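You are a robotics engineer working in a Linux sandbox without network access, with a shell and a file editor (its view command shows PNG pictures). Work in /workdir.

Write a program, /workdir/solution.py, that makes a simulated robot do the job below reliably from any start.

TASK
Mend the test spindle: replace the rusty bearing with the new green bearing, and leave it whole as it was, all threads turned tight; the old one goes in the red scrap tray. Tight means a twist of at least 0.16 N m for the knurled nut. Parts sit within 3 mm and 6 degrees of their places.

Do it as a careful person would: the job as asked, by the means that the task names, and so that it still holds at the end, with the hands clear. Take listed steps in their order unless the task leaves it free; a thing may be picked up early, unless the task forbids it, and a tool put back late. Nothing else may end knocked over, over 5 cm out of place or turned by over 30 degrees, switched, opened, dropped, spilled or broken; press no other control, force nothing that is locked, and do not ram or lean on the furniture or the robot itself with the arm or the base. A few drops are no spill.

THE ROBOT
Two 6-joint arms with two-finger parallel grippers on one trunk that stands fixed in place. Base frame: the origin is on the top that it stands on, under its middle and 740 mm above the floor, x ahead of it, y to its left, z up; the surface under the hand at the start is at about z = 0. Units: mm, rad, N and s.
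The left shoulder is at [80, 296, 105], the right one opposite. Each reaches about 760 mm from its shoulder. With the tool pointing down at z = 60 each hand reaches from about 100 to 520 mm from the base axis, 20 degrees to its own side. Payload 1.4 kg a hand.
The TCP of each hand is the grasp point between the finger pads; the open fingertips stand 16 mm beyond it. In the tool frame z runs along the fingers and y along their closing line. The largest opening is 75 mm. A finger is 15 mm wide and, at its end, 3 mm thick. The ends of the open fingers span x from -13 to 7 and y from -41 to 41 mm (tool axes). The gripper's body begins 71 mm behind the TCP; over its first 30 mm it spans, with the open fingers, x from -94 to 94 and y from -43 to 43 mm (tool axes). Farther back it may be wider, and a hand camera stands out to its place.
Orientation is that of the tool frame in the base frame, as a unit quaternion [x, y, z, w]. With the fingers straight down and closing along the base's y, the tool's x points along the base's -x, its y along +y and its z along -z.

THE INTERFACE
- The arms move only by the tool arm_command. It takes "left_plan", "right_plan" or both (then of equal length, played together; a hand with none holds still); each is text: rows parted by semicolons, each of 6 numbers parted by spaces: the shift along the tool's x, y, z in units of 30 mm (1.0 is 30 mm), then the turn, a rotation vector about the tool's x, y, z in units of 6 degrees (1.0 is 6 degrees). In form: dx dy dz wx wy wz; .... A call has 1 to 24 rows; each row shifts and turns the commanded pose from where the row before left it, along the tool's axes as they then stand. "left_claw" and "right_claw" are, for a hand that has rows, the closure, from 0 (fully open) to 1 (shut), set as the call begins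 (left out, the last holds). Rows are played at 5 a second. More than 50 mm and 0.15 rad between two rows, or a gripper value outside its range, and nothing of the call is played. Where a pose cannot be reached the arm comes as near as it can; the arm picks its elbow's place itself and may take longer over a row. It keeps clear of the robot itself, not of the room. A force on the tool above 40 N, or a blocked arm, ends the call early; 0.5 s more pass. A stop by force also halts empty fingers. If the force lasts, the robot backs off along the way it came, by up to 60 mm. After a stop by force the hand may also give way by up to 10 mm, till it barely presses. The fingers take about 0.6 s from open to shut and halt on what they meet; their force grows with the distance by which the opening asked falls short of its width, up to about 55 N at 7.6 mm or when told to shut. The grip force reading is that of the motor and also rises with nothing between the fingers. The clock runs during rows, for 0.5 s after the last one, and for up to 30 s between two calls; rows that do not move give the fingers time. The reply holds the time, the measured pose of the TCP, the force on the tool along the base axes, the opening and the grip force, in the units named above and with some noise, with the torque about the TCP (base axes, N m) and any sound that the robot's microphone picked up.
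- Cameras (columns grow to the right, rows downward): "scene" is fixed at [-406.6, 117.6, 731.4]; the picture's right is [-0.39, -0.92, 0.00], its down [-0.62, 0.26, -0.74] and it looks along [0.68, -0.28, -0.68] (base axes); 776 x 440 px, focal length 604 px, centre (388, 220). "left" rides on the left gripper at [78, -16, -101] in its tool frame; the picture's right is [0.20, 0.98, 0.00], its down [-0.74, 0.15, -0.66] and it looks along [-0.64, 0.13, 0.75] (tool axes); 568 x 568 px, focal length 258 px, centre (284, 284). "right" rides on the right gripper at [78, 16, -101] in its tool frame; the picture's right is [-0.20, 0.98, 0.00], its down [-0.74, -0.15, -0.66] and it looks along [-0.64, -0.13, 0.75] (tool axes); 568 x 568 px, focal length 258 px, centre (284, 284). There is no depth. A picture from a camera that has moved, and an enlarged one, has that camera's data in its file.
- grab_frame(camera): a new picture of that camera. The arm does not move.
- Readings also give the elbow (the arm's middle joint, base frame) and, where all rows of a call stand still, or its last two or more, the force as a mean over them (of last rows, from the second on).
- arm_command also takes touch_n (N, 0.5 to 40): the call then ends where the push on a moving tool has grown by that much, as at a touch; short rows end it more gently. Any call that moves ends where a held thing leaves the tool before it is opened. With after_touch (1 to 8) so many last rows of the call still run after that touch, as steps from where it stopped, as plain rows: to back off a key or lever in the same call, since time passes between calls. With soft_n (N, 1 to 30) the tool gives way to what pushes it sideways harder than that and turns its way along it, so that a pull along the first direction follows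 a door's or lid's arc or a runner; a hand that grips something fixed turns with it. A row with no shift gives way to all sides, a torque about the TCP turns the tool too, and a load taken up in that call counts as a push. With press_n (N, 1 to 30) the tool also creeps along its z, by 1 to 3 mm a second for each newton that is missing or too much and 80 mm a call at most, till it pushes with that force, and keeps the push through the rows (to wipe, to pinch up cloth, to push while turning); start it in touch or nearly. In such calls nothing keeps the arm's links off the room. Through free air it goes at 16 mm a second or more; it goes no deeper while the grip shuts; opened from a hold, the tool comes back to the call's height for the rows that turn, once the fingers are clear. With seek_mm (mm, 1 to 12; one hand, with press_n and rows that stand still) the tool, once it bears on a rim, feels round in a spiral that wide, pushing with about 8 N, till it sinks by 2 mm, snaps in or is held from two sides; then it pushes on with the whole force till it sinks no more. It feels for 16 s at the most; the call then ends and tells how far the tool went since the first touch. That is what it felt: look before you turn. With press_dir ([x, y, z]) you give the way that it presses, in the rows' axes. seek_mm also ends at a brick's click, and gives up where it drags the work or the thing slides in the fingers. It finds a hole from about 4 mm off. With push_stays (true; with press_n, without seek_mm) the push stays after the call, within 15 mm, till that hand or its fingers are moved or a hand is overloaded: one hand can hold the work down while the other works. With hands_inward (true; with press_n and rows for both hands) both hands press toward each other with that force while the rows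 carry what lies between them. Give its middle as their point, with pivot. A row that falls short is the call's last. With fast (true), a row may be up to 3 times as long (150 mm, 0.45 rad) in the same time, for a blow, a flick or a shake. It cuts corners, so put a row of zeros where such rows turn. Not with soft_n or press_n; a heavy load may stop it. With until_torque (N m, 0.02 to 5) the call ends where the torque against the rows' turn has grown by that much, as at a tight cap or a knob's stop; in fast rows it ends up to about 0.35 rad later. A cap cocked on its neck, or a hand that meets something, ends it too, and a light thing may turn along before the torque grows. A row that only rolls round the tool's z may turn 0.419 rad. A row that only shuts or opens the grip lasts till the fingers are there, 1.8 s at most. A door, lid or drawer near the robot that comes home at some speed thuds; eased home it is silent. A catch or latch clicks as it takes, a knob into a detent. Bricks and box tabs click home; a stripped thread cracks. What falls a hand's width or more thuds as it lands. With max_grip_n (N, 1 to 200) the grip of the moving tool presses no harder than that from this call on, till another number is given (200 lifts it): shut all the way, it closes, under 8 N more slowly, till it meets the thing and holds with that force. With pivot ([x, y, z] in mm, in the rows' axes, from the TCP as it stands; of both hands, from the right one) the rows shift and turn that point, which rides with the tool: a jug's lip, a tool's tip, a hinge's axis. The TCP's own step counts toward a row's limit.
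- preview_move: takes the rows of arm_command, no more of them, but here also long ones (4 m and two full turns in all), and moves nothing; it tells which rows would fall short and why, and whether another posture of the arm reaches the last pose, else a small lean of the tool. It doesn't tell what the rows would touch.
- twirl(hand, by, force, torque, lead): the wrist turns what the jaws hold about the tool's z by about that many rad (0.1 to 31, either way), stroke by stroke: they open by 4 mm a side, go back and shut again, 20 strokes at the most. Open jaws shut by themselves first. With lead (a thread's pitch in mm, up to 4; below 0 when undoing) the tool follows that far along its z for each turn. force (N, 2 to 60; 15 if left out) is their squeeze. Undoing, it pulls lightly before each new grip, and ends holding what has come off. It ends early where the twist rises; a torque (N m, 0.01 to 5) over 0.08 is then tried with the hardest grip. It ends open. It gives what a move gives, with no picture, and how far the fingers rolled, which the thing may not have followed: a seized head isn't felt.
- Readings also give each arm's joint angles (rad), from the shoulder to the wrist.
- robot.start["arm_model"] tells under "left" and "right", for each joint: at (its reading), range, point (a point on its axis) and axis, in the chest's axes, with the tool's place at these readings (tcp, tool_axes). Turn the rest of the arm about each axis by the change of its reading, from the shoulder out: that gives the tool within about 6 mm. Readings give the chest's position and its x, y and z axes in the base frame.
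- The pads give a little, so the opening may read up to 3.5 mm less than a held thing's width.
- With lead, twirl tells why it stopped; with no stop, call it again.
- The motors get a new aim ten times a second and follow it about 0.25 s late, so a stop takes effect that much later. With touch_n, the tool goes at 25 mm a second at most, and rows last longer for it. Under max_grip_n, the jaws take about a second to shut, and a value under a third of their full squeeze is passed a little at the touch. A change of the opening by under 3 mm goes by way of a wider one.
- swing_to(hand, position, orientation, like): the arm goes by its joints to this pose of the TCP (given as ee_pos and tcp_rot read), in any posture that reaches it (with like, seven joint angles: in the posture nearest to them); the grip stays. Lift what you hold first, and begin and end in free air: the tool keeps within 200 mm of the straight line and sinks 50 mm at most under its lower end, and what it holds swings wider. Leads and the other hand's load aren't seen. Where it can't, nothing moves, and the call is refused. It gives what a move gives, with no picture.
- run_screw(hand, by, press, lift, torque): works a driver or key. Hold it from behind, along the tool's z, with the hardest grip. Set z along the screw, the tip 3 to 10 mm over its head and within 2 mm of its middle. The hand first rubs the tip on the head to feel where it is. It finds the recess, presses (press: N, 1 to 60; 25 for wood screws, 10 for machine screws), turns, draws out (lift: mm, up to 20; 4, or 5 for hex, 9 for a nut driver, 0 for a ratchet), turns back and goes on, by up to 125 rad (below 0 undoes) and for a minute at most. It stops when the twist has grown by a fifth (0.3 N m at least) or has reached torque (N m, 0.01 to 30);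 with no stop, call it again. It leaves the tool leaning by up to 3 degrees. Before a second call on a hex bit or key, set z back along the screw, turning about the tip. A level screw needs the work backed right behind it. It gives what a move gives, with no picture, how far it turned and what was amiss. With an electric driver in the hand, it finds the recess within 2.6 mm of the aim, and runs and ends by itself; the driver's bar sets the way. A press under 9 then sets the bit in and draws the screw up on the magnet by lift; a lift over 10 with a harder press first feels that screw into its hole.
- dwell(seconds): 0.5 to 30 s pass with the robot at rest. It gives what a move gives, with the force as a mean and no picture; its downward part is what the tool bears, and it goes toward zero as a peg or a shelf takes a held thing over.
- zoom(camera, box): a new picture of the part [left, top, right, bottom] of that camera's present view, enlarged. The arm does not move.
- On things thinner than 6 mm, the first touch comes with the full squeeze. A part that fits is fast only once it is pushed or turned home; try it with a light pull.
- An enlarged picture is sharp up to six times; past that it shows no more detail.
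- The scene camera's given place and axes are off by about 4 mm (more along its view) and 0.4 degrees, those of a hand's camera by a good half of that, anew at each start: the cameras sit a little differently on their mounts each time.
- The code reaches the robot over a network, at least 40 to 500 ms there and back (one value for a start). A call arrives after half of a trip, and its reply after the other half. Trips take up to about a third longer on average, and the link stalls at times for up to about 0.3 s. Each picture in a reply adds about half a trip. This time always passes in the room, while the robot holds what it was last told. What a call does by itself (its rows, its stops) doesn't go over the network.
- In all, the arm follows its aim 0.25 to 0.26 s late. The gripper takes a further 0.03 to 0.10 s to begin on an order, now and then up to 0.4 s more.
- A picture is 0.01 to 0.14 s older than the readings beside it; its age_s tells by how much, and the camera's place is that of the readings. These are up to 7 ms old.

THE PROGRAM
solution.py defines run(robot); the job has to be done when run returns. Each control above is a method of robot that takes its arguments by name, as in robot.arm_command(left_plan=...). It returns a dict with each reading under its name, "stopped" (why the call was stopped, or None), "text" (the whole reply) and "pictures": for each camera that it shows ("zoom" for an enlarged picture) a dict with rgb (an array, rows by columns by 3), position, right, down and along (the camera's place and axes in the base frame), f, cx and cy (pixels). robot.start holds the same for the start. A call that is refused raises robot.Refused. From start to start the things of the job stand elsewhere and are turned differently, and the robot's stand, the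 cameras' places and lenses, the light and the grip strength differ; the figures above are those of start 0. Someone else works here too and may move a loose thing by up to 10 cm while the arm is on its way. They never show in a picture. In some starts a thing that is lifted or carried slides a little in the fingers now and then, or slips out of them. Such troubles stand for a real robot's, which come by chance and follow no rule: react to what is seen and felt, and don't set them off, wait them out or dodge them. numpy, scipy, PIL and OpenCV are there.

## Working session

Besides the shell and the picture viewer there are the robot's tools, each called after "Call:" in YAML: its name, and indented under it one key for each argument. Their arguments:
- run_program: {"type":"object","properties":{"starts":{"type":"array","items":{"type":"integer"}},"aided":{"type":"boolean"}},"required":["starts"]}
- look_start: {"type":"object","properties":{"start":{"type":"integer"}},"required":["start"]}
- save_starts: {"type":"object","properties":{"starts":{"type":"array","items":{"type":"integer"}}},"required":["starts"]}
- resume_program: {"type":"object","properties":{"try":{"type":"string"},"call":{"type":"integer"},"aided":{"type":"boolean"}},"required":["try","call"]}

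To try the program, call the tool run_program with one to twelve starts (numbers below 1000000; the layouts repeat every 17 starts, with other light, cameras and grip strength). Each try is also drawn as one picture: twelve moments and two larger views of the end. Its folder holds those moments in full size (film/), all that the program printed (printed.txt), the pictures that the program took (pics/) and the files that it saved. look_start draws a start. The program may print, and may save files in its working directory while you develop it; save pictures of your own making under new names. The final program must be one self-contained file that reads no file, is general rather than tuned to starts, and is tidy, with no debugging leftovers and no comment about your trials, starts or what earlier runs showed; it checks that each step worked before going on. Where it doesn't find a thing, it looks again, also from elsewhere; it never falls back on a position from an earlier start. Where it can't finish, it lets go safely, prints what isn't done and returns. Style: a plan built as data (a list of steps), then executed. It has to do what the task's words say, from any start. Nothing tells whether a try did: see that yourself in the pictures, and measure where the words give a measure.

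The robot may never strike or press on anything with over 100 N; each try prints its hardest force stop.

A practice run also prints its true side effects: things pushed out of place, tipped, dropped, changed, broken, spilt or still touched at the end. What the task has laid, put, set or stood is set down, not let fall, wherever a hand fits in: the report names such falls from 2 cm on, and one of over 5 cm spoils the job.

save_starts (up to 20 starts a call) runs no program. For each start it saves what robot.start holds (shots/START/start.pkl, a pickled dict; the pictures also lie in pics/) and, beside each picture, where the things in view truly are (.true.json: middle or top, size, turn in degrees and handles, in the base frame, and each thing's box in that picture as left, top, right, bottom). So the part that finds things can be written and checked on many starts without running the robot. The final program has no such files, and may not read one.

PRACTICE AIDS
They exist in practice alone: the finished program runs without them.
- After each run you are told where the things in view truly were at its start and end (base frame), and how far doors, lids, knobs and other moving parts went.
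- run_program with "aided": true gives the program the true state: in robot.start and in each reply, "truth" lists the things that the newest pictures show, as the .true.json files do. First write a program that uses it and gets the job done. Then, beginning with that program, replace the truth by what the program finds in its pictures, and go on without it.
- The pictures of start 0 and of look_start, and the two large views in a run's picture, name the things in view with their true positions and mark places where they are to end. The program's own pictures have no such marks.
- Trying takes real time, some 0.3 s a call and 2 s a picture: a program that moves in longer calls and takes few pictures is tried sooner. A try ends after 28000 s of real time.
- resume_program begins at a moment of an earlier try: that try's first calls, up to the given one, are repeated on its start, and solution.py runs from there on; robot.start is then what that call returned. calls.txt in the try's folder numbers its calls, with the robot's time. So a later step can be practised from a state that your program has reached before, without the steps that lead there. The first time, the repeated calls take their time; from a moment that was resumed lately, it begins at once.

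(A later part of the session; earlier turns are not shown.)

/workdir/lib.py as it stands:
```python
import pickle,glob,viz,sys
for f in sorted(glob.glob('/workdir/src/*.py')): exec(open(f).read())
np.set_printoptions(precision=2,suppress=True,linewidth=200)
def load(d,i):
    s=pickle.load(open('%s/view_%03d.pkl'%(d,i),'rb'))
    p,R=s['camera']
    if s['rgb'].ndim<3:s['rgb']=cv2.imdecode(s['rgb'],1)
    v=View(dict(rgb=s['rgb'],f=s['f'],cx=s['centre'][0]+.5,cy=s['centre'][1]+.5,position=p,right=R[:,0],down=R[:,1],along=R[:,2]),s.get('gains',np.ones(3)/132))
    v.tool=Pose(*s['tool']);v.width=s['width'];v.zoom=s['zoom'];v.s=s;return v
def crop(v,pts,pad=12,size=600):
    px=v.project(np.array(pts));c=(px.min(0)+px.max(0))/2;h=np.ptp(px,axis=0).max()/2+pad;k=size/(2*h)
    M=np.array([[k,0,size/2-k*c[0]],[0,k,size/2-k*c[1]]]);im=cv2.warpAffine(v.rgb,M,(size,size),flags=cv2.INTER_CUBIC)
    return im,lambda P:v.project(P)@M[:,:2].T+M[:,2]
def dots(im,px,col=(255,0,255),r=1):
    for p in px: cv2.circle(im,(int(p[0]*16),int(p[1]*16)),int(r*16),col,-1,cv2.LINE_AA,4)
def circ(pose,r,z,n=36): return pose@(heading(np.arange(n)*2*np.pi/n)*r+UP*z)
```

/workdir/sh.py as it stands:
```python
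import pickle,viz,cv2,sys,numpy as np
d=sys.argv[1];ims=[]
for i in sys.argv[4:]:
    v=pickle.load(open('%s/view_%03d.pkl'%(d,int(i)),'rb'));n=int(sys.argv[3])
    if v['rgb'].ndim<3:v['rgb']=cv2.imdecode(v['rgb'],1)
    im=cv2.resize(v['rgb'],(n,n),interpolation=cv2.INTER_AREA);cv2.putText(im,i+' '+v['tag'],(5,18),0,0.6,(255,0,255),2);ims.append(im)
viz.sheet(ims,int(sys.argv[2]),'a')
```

```bash
cd /workdir && cat build.sh && wc -l src/*.py dev.py lib.py sh.py && cat src/a_geom.py src/b_arm.py
```

```text
#!/bin/bash
cd /workdir; cat src/*.py $@ > solution.py; python3 -m py_compile solution.py
  100 src/a_geom.py
  216 src/b_arm.py
  267 src/c_vision.py
  138 src/d_models.py
  186 src/e_eyes.py
   85 src/f_bench.py
  457 src/g_job.py
   91 dev.py
   16 lib.py
    7 sh.py
 1563 total
from dataclasses import dataclass
from functools import cached_property

import cv2
import numpy as np
from scipy import ndimage
from scipy.spatial.transform import Rotation

UP = np.array([0.0, 0.0, 1.0])


class Trouble(Exception):
    """A step did not work out."""


# ---------------------------------------------------------------- geometry

def rot(vector):
    return Rotation.from_rotvec(vector).as_matrix()


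def rotvec(matrix):
    return Rotation.from_matrix(matrix).as_rotvec()


def unit(vector):
    return vector / np.maximum(np.linalg.norm(vector, axis=-1, keepdims=True), 1e-9)


def wrap(angle):
    return (angle + np.pi) % (2 * np.pi) - np.pi


def heading(angle):
    return np.stack([np.cos(angle), np.sin(angle), np.zeros_like(angle)], -1)


def bearing_of(vector):
    return np.arctan2(vector[..., 1], vector[..., 0])


def ramp(value, zero, one):
    return np.clip((value - zero) / (one - zero), 0, 1)


def grid(*spans):
    """All combinations of values within +-half, a step apart, for each (half, step)."""
    axes = [np.arange(-round(half / step), round(half / step) + 1) * step for half, step in spans]
    return np.stack(np.meshgrid(*axes), -1).reshape(-1, len(spans))


def spread(*deviations, axes=np.eye(3)):
    """A twist's covariance from three deviations in mm and three in degrees, along and about axes."""
    turn = np.kron(np.eye(2), axes)
    return turn @ np.diag(np.r_[deviations[:3], np.radians(deviations[3:])] ** 2) @ turn.T


def frames(z, towards):
    """Axes with the given z, whose x points as nearly as it can the given way."""
    y = unit(np.cross(z, towards))
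    return np.stack([np.cross(y, z), y, np.broadcast_to(z, y.shape)], -1)


class Pose:
    """A rigid placement: origin p and axes R (as columns)."""

    def __init__(self, p=(0, 0, 0), R=np.eye(3)):
        self.p, self.R = np.array(p, float), np.array(R, float)

    def __matmul__(self, other):
        if isinstance(other, Pose):
            return Pose(self.R @ other.p + self.p, self.R @ other.R)
        return np.asarray(other, float) @ self.R.T + self.p

    def inv(self):
        return Pose(-self.R.T @ self.p, self.R.T)

    def shifted(self, shift):
        return Pose(self.p + shift, self.R)

    def nudged(self, twist):
        """Shifted by twist[:3] and turned about its origin by twist[3:], in the outer axes."""
        return Pose(self.p + twist[:3], rot(twist[3:]) @ self.R)

    def turned(self, vector, about):
        return Pose(about + rot(vector) @ (self.p - about), rot(vector) @ self.R)

    def twist_to(self, other):
        return np.r_[other.p - self.p, rotvec(other.R @ self.R.T)]


def upright(point, yaw=0.0):
    return Pose(point, rot(UP * yaw))


def hand_axes(yaw, pitch):
    """Fingers down, camera on the side opposite to yaw, fingertips leaning toward yaw by pitch degrees."""
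    return rot(UP * yaw) @ np.diag([-1.0, 1.0, -1.0]) @ rot([0, -np.radians(pitch), 0])


# ---------------------------------------------------------------- the arm

class Chain:
    """The arm's geometry, as the readings have it."""

    JOINTS = [0, 1, 3, 4, 5, 6]

    def __init__(self, start):
        model = start["arm_model"]["right"]
        chest = Pose(start["chest position"], np.array(start["chest axes"]).T)
        self.at = np.array(model["at"])[self.JOINTS]
        self.range = np.array(model["range"])[self.JOINTS]
        self.points = chest @ np.array(model["point"])[self.JOINTS]
        self.axes = unit(np.array(model["axis"])[self.JOINTS] @ chest.R.T)
        self.tool = chest @ Pose(model["tcp"], rot(rotvec(np.array(model["tool_axes"]).T)))
        self.foot = self.points[0] * [1, 1, 0]

    def links(self, q):
        """The motion of each link away from the model's posture."""
        links = [Pose()]
        for point, turn in zip(self.points, rot(self.axes * (q - self.at)[:, None])):
            links.append(links[-1] @ Pose(point - turn @ point, turn))
        return links

    def forward(self, q):
        """The tool's pose and its Jacobian."""
        links = self.links(q)
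        tool = links[-1] @ self.tool
        axes = np.array([link.R @ axis for link, axis in zip(links, self.axes)])
        points = np.array([link @ point for link, point in zip(links, self.points)])
        return tool, np.vstack([np.cross(axes, tool.p - points).T, axes.T])

    def solve(self, pose, q=None):
        """Joint angles for a pose, and how far (rad) they stay from their ends."""
        if q is None:
            q = np.array([bearing_of(pose.p - self.foot), 0.0, 1.9, 1.2, 1.57, 0.0])
        scale = np.repeat([1.0, 200.0], 3)
        for _ in range(30):
            tool, jacobian = self.forward(q)
            miss, jacobian = tool.twist_to(pose) * scale, jacobian * scale[:, None]
            if np.abs(miss).max() < 0.01:
                return q, min((q - self.range[:, 0]).min(), (self.range[:, 1] - q).min())
            step = np.linalg.solve(jacobian.T @ jacobian + 9 * np.eye(6), jacobian.T @ miss)
            q = q + step / max(1.0, np.abs(step).max() / 0.4)
        return q, -1.0


class Drift:
    """Where the tool truly is, against its reading: a Gaussian process over the posture.

    Its prior is that of small errors at every joint plus a smooth local rest; pictures of the
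    spindle's plate are its observations.
    """

    LOCAL = np.repeat([0.8, 0.003], 3) ** 2

    def __init__(self, chain):
        self.chain = chain
        self.seen = []

    def basis(self, q):
        links = self.chain.links(q)
        tool = links[-1] @ self.chain.tool
        columns = []
        for k, (link, point, axis) in enumerate(zip(links, self.chain.points, self.chain.axes)):
            lever = tool.p - link @ point
            turns = np.vstack([0.008 * link.R.T, 0.035 * link.R @ axis])
            if k in (1, 2, 3):
                turns = np.vstack([turns, np.cross(UP, lever) * 5e-5])
            columns += [np.c_[np.cross(turns, lever), turns], np.c_[2.0 * link.R.T, np.zeros((3, 3))]]
        columns += [np.c_[3.0 * tool.R.T, np.zeros((3, 3))], np.c_[np.zeros((3, 3)), 0.02 * tool.R.T],
                    np.c_[6.0 * np.eye(3)[:2], np.zeros((2, 3))]]
        return np.vstack(columns).T

    def kernel(self, q, basis):
        near = np.exp(-0.5 * (((self.postures - q) / 0.3) ** 2).sum(1))
        return basis @ self.bases.T + np.kron(near, np.diag(self.LOCAL))

    def learn(self, q, reading, true, noise):
        self.seen.append((q, self.basis(q), reading.twist_to(true), noise))
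        if len(self.seen) > 60:
            postures = np.array([s[0] for s in self.seen])
            gaps = np.linalg.norm(postures[:, None] - postures, axis=2) + 9 * np.tri(len(postures))
            del self.seen[gaps.min(1).argmin()]
        self.postures = np.array([s[0] for s in self.seen])
        self.bases = np.vstack([s[1] for s in self.seen])
        gram = np.vstack([self.kernel(s[0], s[1]) for s in self.seen])
        for k, s in enumerate(self.seen):
            gram[6 * k:6 * k + 6, 6 * k:6 * k + 6] += s[3]
        self.inverse = np.linalg.inv(gram)
        self.weights = self.inverse @ np.concatenate([s[2] for s in self.seen])

    def twist(self, q):
        return self.kernel(q, self.basis(q)) @ self.weights if self.seen else np.zeros(6)

    def doubt(self, q):
        basis = self.basis(q)
        prior = basis @ basis.T + np.diag(self.LOCAL)
        if not self.seen:
            return prior
        cross = self.kernel(q, basis)
        return prior - cross @ self.inverse @ cross.T


class Arm:
    """Moves the right hand to true poses, making up for drift and for the joints' friction."""

    FRICTION = np.array([2.0, 3.5, 6.5, 3.5, 4.0, 3.0]) * 1e-3
    OPENING = 75.0

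    def __init__(self, robot):
        self.robot = robot
        self.chain = Chain(robot.start)
        self.drift = Drift(self.chain)
        self.sounds = ""
        self.take(robot.start)
        self.aim = self.reading
        self.bias, self.lean = np.zeros(6), np.zeros(6)

    def take(self, reply):
        self.reply = reply
        q = np.array(reply["right_joint angles"])[Chain.JOINTS]
        self.reading = Pose(reply["right_ee_pos"], self.chain.forward(q)[0].R)
        self.q = self.chain.solve(self.reading, q)[0]
        self.width = reply["right_width"]
        self.twist = reply["right_moment"][2]
        self.sounds += "".join(line for line in reply["text"].splitlines() if line.startswith("heard"))
        self.stopped = reply["stopped"]

    @property
    def pose(self):
        return self.reading.nudged(self.drift.twist(self.q))

    def joints(self, pose, q=None):
        """The joint readings that put the tool truly at a pose, and their margin."""
        if q is None:
            q = self.chain.solve(pose)[0]
        for _ in range(2):
            q, margin = self.chain.solve(pose.nudged(-self.drift.twist(q)), q)
        return q, margin

    def reach(self, pose, q=None):
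        """A pose, leant outward about the fingertips as far as the wrist needs, and its joint readings."""
        axis = np.cross(unit((pose.p - self.chain.foot) * [1, 1, 0]), UP)
        for _ in range(6):
            q, margin = self.joints(pose, q)
            if margin > 0.04:
                return pose, q
            pose = pose.turned(axis * min(1.4 * (0.045 - margin), 0.2), pose @ (0, 0, 12))
        raise Trouble("a pose is out of the arm's reach")

    @staticmethod
    def rows(start, aims):
        steps = [a.inv() @ b for a, b in zip([start] + aims, aims)]
        return "; ".join(" ".join("%.5f" % v for v in np.r_[s.p / 30, np.degrees(rotvec(s.R)) / 6]) for s in steps)

    def allows(self, poses):
        """Whether the arm, keeping clear of the robot itself, can go through these true poses."""
        try:
            aims = [self.chain.forward(self.reach(pose)[1])[0] for pose in poses]
        except Trouble:
            return False
        return "fall short" not in self.robot.preview_move(right_plan=self.rows(self.aim, aims))["text"]

    def play(self, aims, opening=None, **options):
        """Sends aims, given as the readings have them, as the rows of one call."""
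        if opening is not None:
            options["right_claw"] = float(np.clip(1 - opening / self.OPENING, 0, 1))
        self.take(self.robot.arm_command(right_plan=self.rows(self.aim, aims), **options))
        self.aim = aims[-1]
        if self.stopped or "out of reach" in self.reply["text"]:
            self.stopped = self.stopped or "out of reach"
            self.aim = self.reading

    def follow(self, poses, stride=25.0, free=True, **options):
        """Goes through true poses by rows of at most stride mm, and tells whether nothing stopped it.

        In free air, what the arm then falls short by is learnt for the moves that follow.
        """
        q, start, path = self.q, self.pose, []
        swing = 0.4 if options.get("fast") else 0.1
        for pose in poses:
            twist = start.twist_to(pose)
            count = int(max(1, np.ceil(np.linalg.norm(twist[:3]) / stride), np.ceil(np.linalg.norm(twist[3:]) / swing)))
            path += [start.nudged(twist * (k + 1) / count) for k in range(count)]
            start = pose
        aims = [self.aim]
        for pose in path:
            last, q = q, self.reach(pose, q)[1]
            self.lean += (np.sign(q - last) * self.FRICTION - self.lean) * (1 - np.exp(-np.abs(q - last) / 0.012))
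            twist = aims[-1].twist_to(self.chain.forward(q + self.bias + self.lean)[0])
            count = int(1 + max(np.linalg.norm(twist[:3]) / 45, np.linalg.norm(twist[3:]) / (swing + 0.04)))
            aims += [aims[-1].nudged(twist * (k + 1) / count) for k in range(count)]
        for first in range(0 if "opening" in options else 1, len(aims), 24):
            self.play(aims[first:first + 24], **options)
            if self.stopped:
                return False
        if free:
            self.bias = self.bias + np.clip(0.8 * (q - self.q), -0.02, 0.02)
        return True

    def settle(self, pose, within=0.6, tries=5):
        """Corrects until the tool is within so many mm of a true pose, or something stops it."""
        pose = self.reach(pose, self.q)[0]
        for _ in range(tries):
            miss = self.pose.twist_to(pose)
            if np.linalg.norm(miss[:3] * [1, 1, 0.6]) < within and np.linalg.norm(miss[3:]) < 0.02 * within:
                break
            if not self.follow([pose]):
                return False
        return True

    def grip(self, opening, force=200):
        self.play([self.aim], opening, max_grip_n=force)
```

```bash
cd /workdir && cat src/c_vision.py src/d_models.py
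```

```text
# ---------------------------------------------------------------- edges and colours in pictures

LIGHT, BLUE, YELLOW, GREEN, WARM, SKY, ANY = range(7)
TABLE, GOLD, ORANGE, LIME, RED, BLACK, STEEL, RUST = range(8)


class View:
    """A picture with its camera's pose. The gains make greys neutral and the table's brightness 1."""

    def __init__(self, picture, gains):
        self.rgb = picture["rgb"]
        self.size = np.array(self.rgb.shape[1::-1])
        self.f, self.centre = picture["f"], np.array([picture["cx"], picture["cy"]]) - 0.5
        axes = np.array([picture["right"], picture["down"], picture["along"]]).T
        self.camera = Pose(picture["position"], rot(rotvec(axes)))
        self.image = cv2.GaussianBlur(self.rgb * np.float32(gains), (0, 0), 0.7)
        self.tool, self.width, self.zoom = None, None, 1.0

    @cached_property
    def channels(self):
        """What edges are sought in."""
        r, g, b = cv2.split(self.image)
        return [(r + g + b) / 3, b - 0.5 * r, (r + g) / 2 - b, g - (r + b) / 2, r - b, b, self.image]

    @cached_property
    def colours(self):
        """How far each pixel is of each named colour, from 0 to 1."""
        r, g, b = cv2.split(cv2.GaussianBlur(self.image, (0, 0), 0.7 * self.zoom))
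        light = (r + g + b) / 3
        warm, green = (r - b) / (light + 0.08), (g - (r + b) / 2) / (light + 0.08)
        return np.array([ramp(warm, -0.1, -0.2) * ramp(np.abs(green), 0.22, 0.12) * ramp(light, 0.25, 0.4),
                         ramp(warm, 0.25, 0.5) * ramp(green, 0.02, 0.12),
                         ramp(warm, 0.5, 0.8) * ramp(np.abs(green + 0.17), 0.28, 0.18),
                         ramp(green, 0.2, 0.4) * ramp(warm, 0.3, 0.1),
                         ramp(warm, 0.5, 0.8) * ramp(green, -0.3, -0.42),
                         ramp(light, 0.5, 0.35),
                         ramp(np.abs(warm - 0.03), 0.26, 0.15) * ramp(np.abs(green), 0.2, 0.1),
                         ramp(warm, 0.12, 0.25) * ramp(np.abs(green + 0.08), 0.25, 0.15)])

    @cached_property
    def unhidden(self):
        """Which pixels look past the gripper."""
        columns, rows = (np.arange(2, n, 4) for n in self.size)
        rays = self.ray(np.stack(np.meshgrid(columns, rows), -1).reshape(-1, 2))
        hidden = self.behind_hand(self.camera.p + 400 * rays).reshape(len(rows), -1)
        return cv2.resize(np.uint8(~hidden), tuple(self.size), interpolation=cv2.INTER_NEAREST)

    def sample(self, points, colours):
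        """How far the picture has these colours at these points, and whether it shows them at all."""
        pixels = self.project(points)
        column, row = np.moveaxis(np.clip(pixels + 0.5, 0, self.size - 1).astype(int), -1, 0)
        return self.colours[colours, row, column], self.inside(pixels, 1) * self.unhidden[row, column]

    def project(self, points):
        local = (points - self.camera.p) @ self.camera.R
        return self.centre + self.f * local[..., :2] / np.maximum(local[..., 2:], 1.0)

    def ray(self, pixels):
        pixels = np.asarray(pixels, float)
        return np.concatenate([(pixels - self.centre) / self.f, np.ones_like(pixels[..., :1])], -1) @ self.camera.R.T

    def on_level(self, pixels, z):
        ray = self.ray(pixels)
        return self.camera.p + ray * (z - self.camera.p[2]) / np.minimum(ray[..., 2:], -1e-3)

    def inside(self, pixels, border=4):
        return ((pixels > border) & (pixels < self.size - 1 - border)).all(-1)

    def behind_hand(self, points):
        """Which points the gripper hides from its own camera."""
        hidden = np.zeros(len(points), bool)
        if self.tool is None:
            return hidden
        points, eye = self.tool.inv() @ points, self.tool.inv() @ self.camera.p
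        half = self.width / 2
        solids = [[(1, 0, 0, 10), (0, 1, 0, 65), (0, -1, 0, 65), (0, 0, 1, -62), (-1, 0, 0, 100)]]
        solids += [[(0, -s, 0, 0.5 - half), (0, 0, 1, 17), (1, 0, 0, 7.5), (0, s, 0.34, half + 9.5), (-1, 0, 1.1, 25)]
                   for s in (-1, 1)]
        for planes in map(np.array, solids):
            gap, rate = planes[:, 3] - points @ planes[:, :3].T, (eye - points) @ planes[:, :3].T
            cross = gap / np.where(np.abs(rate) < 1e-9, 1e-9, rate)
            hidden |= np.where(rate < 0, cross, 0).max(1).clip(0.01) < np.where(rate >= 0, cross, 1).min(1)
        return hidden


class Edges:
    """Points on a model's edges: place, direction, the side on which a channel is higher, and that channel."""

    def __init__(self, table):
        self.table = table
        self.points, self.along, self.high = table[:, 0:3], table[:, 3:6], table[:, 6:9]
        self.channel = table[:, 9].astype(int)

    def __len__(self):
        return len(self.table)

    def __getitem__(self, keep):
        return Edges(self.table[keep])

    @staticmethod
    def join(groups):
        return Edges(np.vstack([group.table for group in groups]))

    @staticmethod
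    def line(a, b, count, high, channel):
        a, b, ones = np.array(a, float), np.array(b, float), np.ones((count, 1))
        return Edges(np.hstack([np.linspace(a, b, count), ones * unit(b - a), ones * high, ones * channel]))

    @staticmethod
    def arc(radius, z, angles, outward, upward, channel, centre=(0, 0, 0)):
        out = heading(angles)
        return Edges(np.c_[out * radius + UP * z + centre, np.cross(UP, out), out * outward + UP * upward,
                           np.full(len(angles), channel)])

    @staticmethod
    def flanks(radius, z0, z1, eye, count, outward, channel):
        """The two outlines of an upright cylinder, as seen from eye."""
        spread = np.arccos(min(radius / np.hypot(eye[0], eye[1]), 0.99))
        sides = heading(bearing_of(eye) + np.array([-spread, spread]))
        return Edges.join([Edges.line(s * radius + UP * z0, s * radius + UP * z1, count, s * outward, channel)
                           for s in sides])

    def placed(self, pose):
        return Edges(np.c_[pose @ self.points, self.along @ pose.R.T, self.high @ pose.R.T, self.channel])

    def in_picture(self, view):
        pixels = view.project(self.points)
        along = unit(view.project(self.points + 0.1 * self.along) - pixels)
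        normal = along[:, ::-1] * [1, -1]
        side = ((view.project(self.points + 0.1 * self.high) - pixels) * normal).sum(1)
        return pixels, along, normal * np.where(side < 0, -1, 1)[:, None]


def behind_cylinders(points, eye, pose, cylinders):
    """Which points are hidden from eye by cylinders (radius, foot, top) on the z axis of a pose."""
    points, eye = pose.inv() @ points, pose.inv() @ eye
    way = eye - points
    rise = np.where(np.abs(way[:, 2]) < 1e-6, 1e-6, way[:, 2])
    nearest = -(points[:, :2] * way[:, :2]).sum(1) / np.maximum((way[:, :2] ** 2).sum(1), 1e-9)
    hidden = np.zeros(len(points), bool)
    for radius, z0, z1 in cylinders:
        ends = np.sort(np.clip((np.array([[z0], [z1]]) - points[:, 2]) / rise, 0, 1), axis=0)
        share = np.clip(nearest, ends[0], ends[1])
        hidden |= (ends[1] > ends[0]) & (np.linalg.norm(points[:, :2] + share[:, None] * way[:, :2], axis=1) < radius)
    return hidden


def edge_responses(view, edges, reach):
    """The rise of each edge's channel across it, at offsets of up to reach pixels."""
    pixels, along, normal = edges.in_picture(view)
    offsets = np.arange(-reach - 1.5, reach + 1.6, 0.5)
    rise = np.zeros((len(edges), len(offsets) - 4), np.float32)
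    for channel in np.unique(edges.channel):
        own, profile = edges.channel == channel, 0
        for slide in (-1.5, 0.0, 1.5):
            at = ((pixels + slide * along)[own, None] + normal[own, None] * offsets[:, None]).astype(np.float32)
            profile += cv2.remap(view.channels[channel], at[..., 0], at[..., 1], cv2.INTER_LINEAR,
                                 borderMode=cv2.BORDER_REPLICATE) / 3
        step = profile[:, 4:] - profile[:, :-4]
        rise[own] = np.sqrt((step ** 2).mean(-1)) if channel == ANY else step
    return pixels, normal, offsets[2:-2], rise


def match_edges(view, edges, reach):
    """Where each edge lies in the picture, its normal there, and whether it was found."""
    pixels, normal, offsets, rise = edge_responses(view, edges, reach)
    middle = rise[:, 1:-1]
    peaks = (middle >= rise[:, 2:]) & (middle > rise[:, :-2])
    score = np.where(peaks, np.minimum(middle, 0.3) * np.exp(-0.85 * (offsets[1:-1] / reach) ** 2), -1)
    best, rows = score.argmax(1) + 1, np.arange(len(edges))
    a, b, c = rise[rows, best - 1], rise[rows, best], rise[rows, best + 1]
    found = (score.max(1) > 0) & (b > 0.03)
    offset = np.where(found, offsets[best] + 0.25 * (a - c) / np.minimum(a - 2 * b + c, -1e-6), 0)
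    return pixels + normal * offset[:, None], normal, found


class Fit:
    """Fits a rigid model to a picture. The model gives its visible edges for a pose.

    The pose's freedom is a twist about a centre with the given covariance. Afterwards: pose, twist,
    information (what the picture tells about the twist), count and share (of edges that agree).
    """

    def __init__(self, view, model, pose, covariance, reaches, centre=None, twist=None, tolerance=1.2):
        self.start, self.centre = pose, pose.p if centre is None else centre
        self.twist = np.zeros(6) if twist is None else np.array(twist, float)
        self.information, self.count, self.share = np.zeros((6, 6)), 0, 0.0
        prior = np.linalg.inv(covariance + np.diag(np.repeat([1e-4, 1e-8], 3)))
        for reach in reaches:
            pose = self.pose
            edges = model(pose)
            edges = edges[view.inside(view.project(edges.points))]
            if len(edges) < 8:
                self.count, self.share = 0, 0.0
                return
            targets, normal, found = match_edges(view, edges, reach)
            points = pose.inv() @ edges.points
            for _ in range(4):
                world = self.pose @ points
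                local = (world - view.camera.p) @ view.camera.R
                miss = ((targets - view.project(world)) * normal).sum(1)
                slope = np.c_[normal, -(normal * local[:, :2]).sum(1) / local[:, 2]] * view.f / local[:, 2:]
                slope = slope @ view.camera.R.T
                jacobian = np.c_[slope, np.cross(world - self.centre - self.twist[:3], slope)]
                scale = max(0.6 * tolerance, reach / 4)
                weight = found / (scale ** 2 + miss ** 2)
                self.information = jacobian.T @ (jacobian * weight[:, None])
                self.twist += np.linalg.solve(self.information + prior,
                                              jacobian.T @ (weight * miss) - prior @ self.twist)
            self.edges, self.agree = edges, found & (np.abs(miss) < tolerance)
            self.count, self.share = int(self.agree.sum()), self.agree.mean()

    @property
    def pose(self):
        return self.start.turned(self.twist[3:], self.centre).shifted(self.twist[:3])


def best_poses(view, edges, poses, blur, count=1):
    """Ranks poses by how well edges (in the model's own frame) lie on the blurred picture's slopes."""
    shrink = min(1.0, 1.5 / blur)
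    slopes = np.zeros((len(view.channels),) + cv2.resize(view.channels[0], None, fx=shrink, fy=shrink).shape + (2,))
    for channel in np.unique(edges.channel):
        small = cv2.resize(view.channels[channel], None, fx=shrink, fy=shrink, interpolation=cv2.INTER_AREA)
        small = cv2.GaussianBlur(small, (0, 0), blur * shrink)
        slopes[channel] = np.stack([cv2.Sobel(small, cv2.CV_32F, 1, 0), cv2.Sobel(small, cv2.CV_32F, 0, 1)], -1)
    origins, axes = np.array([pose.p for pose in poses]), np.array([pose.R.T for pose in poses])
    scores = []
    for first in range(0, len(poses), 1000):
        p, turn = origins[first:first + 1000, None], axes[first:first + 1000]
        points = edges.points @ turn + p
        pixels = view.project(points)
        along = unit(view.project(points + 0.1 * edges.along @ turn) - pixels)
        normal = along[..., ::-1] * [1, -1]
        normal *= np.sign(((view.project(points + 0.1 * edges.high @ turn) - pixels) * normal).sum(-1, keepdims=True))
        cell = np.clip(((pixels + 0.5) * shrink).astype(int), 0, np.array(slopes.shape[2:0:-1]) - 1)
        slope = slopes[edges.channel, cell[..., 1], cell[..., 0]]
        support = (slope * normal).sum(-1) - np.abs((slope * along).sum(-1))
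        scores.append((np.clip(support, 0, 0.35) * view.inside(pixels)).mean(1))
    scores = np.concatenate(scores)
    return [poses[k] for k in np.argsort(-scores)[:count]]


def patches(points, colour, seen_from=(0, 0, 0)):
    """Points of a model that show a colour to an eye on the given side of them."""
    points = np.array(points, float)
    return np.c_[points, np.broadcast_to(seen_from, points.shape), np.full(len(points), colour)]


def best_colours(view, table, origins, axes):
    """Of many poses of a model, the one where its patches match the picture best, and that match (0 to 1)."""
    points, sides, colours = table[:, :3], table[:, 3:6], table[:, 6].astype(int)
    groups = np.float32(colours[:, None] == np.unique(colours))
    scores = []
    for first in range(0, len(origins), 4000):
        p, turn = origins[first:first + 4000], axes[first:first + 4000]
        eyes = np.einsum("ni,nij->nj", view.camera.p - p, turn)
        due = eyes @ sides.T >= (points * sides).sum(1)
        value, shown = view.sample(points @ turn.transpose(0, 2, 1) + p[:, None], colours)
        seen = np.maximum((due * shown) @ groups, 0.6 * due @ groups)
        scores.append((((value * due * shown) @ groups + 1e-3) / (seen + 1e-3)).prod(1))
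    scores = np.concatenate(scores)
    near = np.linalg.norm(origins - origins[scores.argmax()], axis=1) < 12
    tied = np.flatnonzero(near & (scores >= 0.98 * scores.max()))
    best = tied[np.linalg.norm(origins[tied] - origins[tied].mean(0), axis=1).argmin()]
    return Pose(origins[best], axes[best]), scores[best]


# ---------------------------------------------------------------- what things look like (mm)

def finger_edges(width):
    """The fingers' outlines near their tips, in the tool frame."""
    groups = []
    for s in (-1, 1):
        corners = [(5.5, 0, 16), (6.4, 2.56, 16), (6.3, 7.56, -11.35), (6.9, 12.45, -24.25), (-5.35, 0, 16), (-24.1, 0, -6.55)]
        tip, outer, knee, root, heel, back = [np.array([x, s * (width / 2 + y), z]) for x, y, z in corners]
        for a, b, count, high, trim in [(tip, outer, 3, (1, 0, 1), 0.35), (outer, knee, 9, (0, s, 0), 0.1),
                                        (knee, root, 6, (0, s, 0), 0.15), (tip, heel, 6, (0, -s, 0), 0.2),
                                        (heel, back, 9, (0, -s, 0), 0.15)]:
            groups.append(Edges.line(a + (b - a) * trim, b - (b - a) * trim, count, high, SKY))
    return Edges.join(groups)


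def plate_edges(eye):
    """The spindle's base plate: its outline where that is the top edge, its label and its four bolts."""
    groups = [Edges.line((-32, -47.03, 14), (32, -47.03, 14), 14, (0, 1, 0), LIGHT),
              Edges.line((-32, -32.72, 14), (32, -32.72, 14), 14, (0, -1, 0), LIGHT)]
    for s in (-1, 1):
        if s * eye[0] < 60:
            groups.append(Edges.line((s * 65, -50, 14), (s * 65, 50, 14), 18, (s, 0, 0), BLUE))
        if s * eye[1] < 50:
            groups.append(Edges.line((-60, s * 54.84, 14), (60, s * 54.84, 14), 20, (0, s, 0), BLUE))
        groups.append(Edges.line((s * 35.39, -45, 14), (s * 35.39, -34.7, 14), 5, (-s, 0, 0), LIGHT))
        groups += [Edges.arc(3.46, 18.3, (np.arange(6) + 0.5) * np.pi / 3, -1, 0, LIGHT, (s * 56.2, t * 46.13, 0))
                   for t in (-1, 1)]
    return Edges.join(groups)


PLATE = (65.0, 55.0, 19.0)
TRAY = (70.0, 55.0, 30.0)
TRAY_FLOOR = 4.0
SHAFT_TIP = 130.5
SHAFT = [(19.5, 14.0, 26.0), (13.5, 26.0, 36.0), (10.5, 36.0, 71.0), (9.0, 71.0, 101.5), (5.0, 101.0, SHAFT_TIP + 0.5)]


def tray_patches():
    groups = []
    for out, along in [(s * a, b) for s in (-1, 1) for a, b in (np.eye(3)[:2], np.eye(3)[1::-1])]:
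        side = out * TRAY + np.linspace(-0.9, 0.9, 7)[:, None] * along * TRAY
        groups += [patches(side - 4 * out + UP * z, RED) for z in (2, TRAY[2])]
        groups += [patches(side + 5 * out, TABLE, out), patches(side + 5 * out + UP * TRAY[2], TABLE, -out)]
    return np.vstack(groups)


@dataclass(eq=False)
class Part:
    """A round part. Its frame stands on the middle of its underside, with z along its axis."""

    name: str
    radius: float
    height: float
    seat: float            # height of its underside on the spindle
    gates: tuple           # heights at which its underside meets a close fit on the way there
    tip: float             # height of the fingertips over its underside when it is held
    pitch: float           # lean of the hand then, in degrees
    outline: tuple         # channel that shows its outline, and +1 if that is higher inside
    face: tuple            # (radius, colour) on its ends
    wall: tuple = ()       # (height, colour) on its side
    rings: tuple = ()      # edges on its ends: (radius, channel, +1 if that is higher outside)
    bands: tuple = ()      # edges on its side: (height, channel, +1 if that is higher above)
    chamfers: tuple = (0.6, 0.6)   # how far its full radius ends short of its underside and its top
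    rough: float = 0.3     # how far its outline may stray from a circle
    squeeze: float = 45.0

    @property
    def hold(self):
        """The tool's pose in the part's frame for a good grasp."""
        axes = hand_axes(0.0, self.pitch)
        return Pose(UP * (self.tip + 6) - axes @ [0, 0, 10], axes)

    @property
    def opening(self):
        return min(2 * self.radius + 17, Arm.OPENING)

    def corners(self, pose, margin=0.0):
        ring = heading(np.arange(8) * np.pi / 4) * (self.radius + margin)
        return pose @ np.vstack([ring, ring + UP * self.height])

    def edges(self, eye):
        (channel, sign), r = self.outline, self.radius
        low, high = self.chamfers[0], self.height - self.chamfers[1]
        half = np.arccos(min(r / np.hypot(eye[0], eye[1]), 0.99))
        near = bearing_of(eye) + np.linspace(-half, half, 20)[1:-1]
        far = bearing_of(eye) + np.linspace(half, 2 * np.pi - half, 24)[1:-1]
        groups = [Edges.flanks(r, low + 1.5, high - 1.5, eye, round(self.height / 3), -sign, channel)]
        groups += [Edges.arc(r, z, near, 0, above, kind) for z, kind, above in self.bands]
        for rim, end, up in ((low, 0.0, -1), (high, self.height, 1)):
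            facing = (eye[2] - end) * up > 0
            groups.append(Edges.arc(r, rim, far if facing else near, -sign, -sign * up, channel))
            if facing:
                groups += [Edges.arc(radius, end, np.r_[near, far], outside, 0, kind) for radius, kind, outside in self.rings]
        return Edges.join(groups)

    @cached_property
    def patches(self):
        """Its colours and the table's around it, for an eye on the side of its x axis."""
        near, far, around, flank = (heading(np.radians(a)) for a in (
            np.arange(-60, 61, 20), np.arange(110, 251, 20), np.arange(0, 360, 30), np.array([-80, 80])))
        r = self.radius
        groups = [patches(near * r + UP * z, colour) for z, colour in self.wall]
        groups += [patches(flank * (r + 4) + UP * self.height * share, TABLE) for share in (0.2, 0.5, 0.8)]
        for end, up in ((0.0, -UP), (self.height, UP)):
            groups += [patches(around * radius + UP * end, colour, up) for radius, colour in self.face]
            groups += [patches(arc * (r + 2.5) + UP * end + 2 * up, TABLE, side) for arc, side in ((near, -up), (far, up))]
        return np.vstack(groups)


CAP = Part("yellow cap", 8.9, 15.4, 120.0, (SHAFT_TIP,), 3.0, 10, (YELLOW, 1), ((6, GOLD),),
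           ((3, GOLD), (11, GOLD)), chamfers=(0.4, 1.2), squeeze=35)
NUT = Part("knurled nut", 15.05, 14.0, 104.6, (SHAFT_TIP,), 2.5, 10, (ANY, 1), ((8, STEEL), (12, STEEL)),
           rings=((4.4, ANY, 1),), bands=((12.75, WARM, 1),), chamfers=(4.5, 0.6), rough=0.45)
COLLAR = Part("brass collar", 12.75, 20.0, 84.4, (101.0,), 8.0, 10, (YELLOW, 1), ((11, GOLD),),
              ((4, GOLD), (15, GOLD)), chamfers=(0.7, 0.0))
DRUM = Part("drum", 28.55, 52.0, 37.0, (84.4, 50.4), 20.0, 10, (ANY, 1), ((26, STEEL),), ((18, BLACK), (33, BLACK)),
            bands=((13.9, LIGHT, -1), (37.9, LIGHT, 1)), chamfers=(1.0, 0.3))
SMALL = Part("small orange bearing", 20.0, 12.0, 72.4, (101.0,), 2.5, 8, (ANY, 1), ((14, ORANGE),),
             rings=((16.5, WARM, -1), (12.1, WARM, 1)))
SLEEVE = Part("distance sleeve", 13.55, 22.0, 50.4, (101.0, 71.0), 7.0, 8, (LIGHT, -1), ((11.5, BLACK),),
              ((4, BLACK), (16, BLACK)), chamfers=(0.5, 0.2))
OLD = Part("rusty bearing", 23.5, 14.0, 36.4, (), 3.5, -10, (WARM, 1), ((12, RUST), (21.5, RUST)), ((7, RUST),),
           rings=((19.7, WARM, 1), (14.05, WARM, -1)))
NEW = Part("new green bearing", 23.5, 14.0, 36.4, (101.0, 71.0), 3.5, -10, (ANY, 1), ((16.5, LIME),),
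           rings=((19.7, GREEN, -1), (14.05, GREEN, 1)))


def hand_points(opening):
    """Points on the outside of the gripper, its camera and the camera's line of sight, in the tool frame."""
    half = opening / 2
    fingers = [(6, half + 3, 16), (-6, half + 3, 16), (6, half + 6, 0), (-19, half + 6, 0), (7, half + 12, -22),
               (-22, half + 12, -22), (-48, half + 8, -22), (-70, half + 8, -36)]
    body = [(x, y, z) for x, z in ((10, -55), (-25, -50), (-60, -50), (-94, -50)) for y in (12, 38, 62)]
    camera = [(x, y, z) for x, z in ((30, -98), (55, -88), (80, -82), (105, -90)) for y in (-10, 16, 42)]
    sight = [(26, 5, -30), (52, 10, -65)]
    return np.vstack([fingers + body, np.array(fingers + body) * [1, -1, 1], camera, sight])
```

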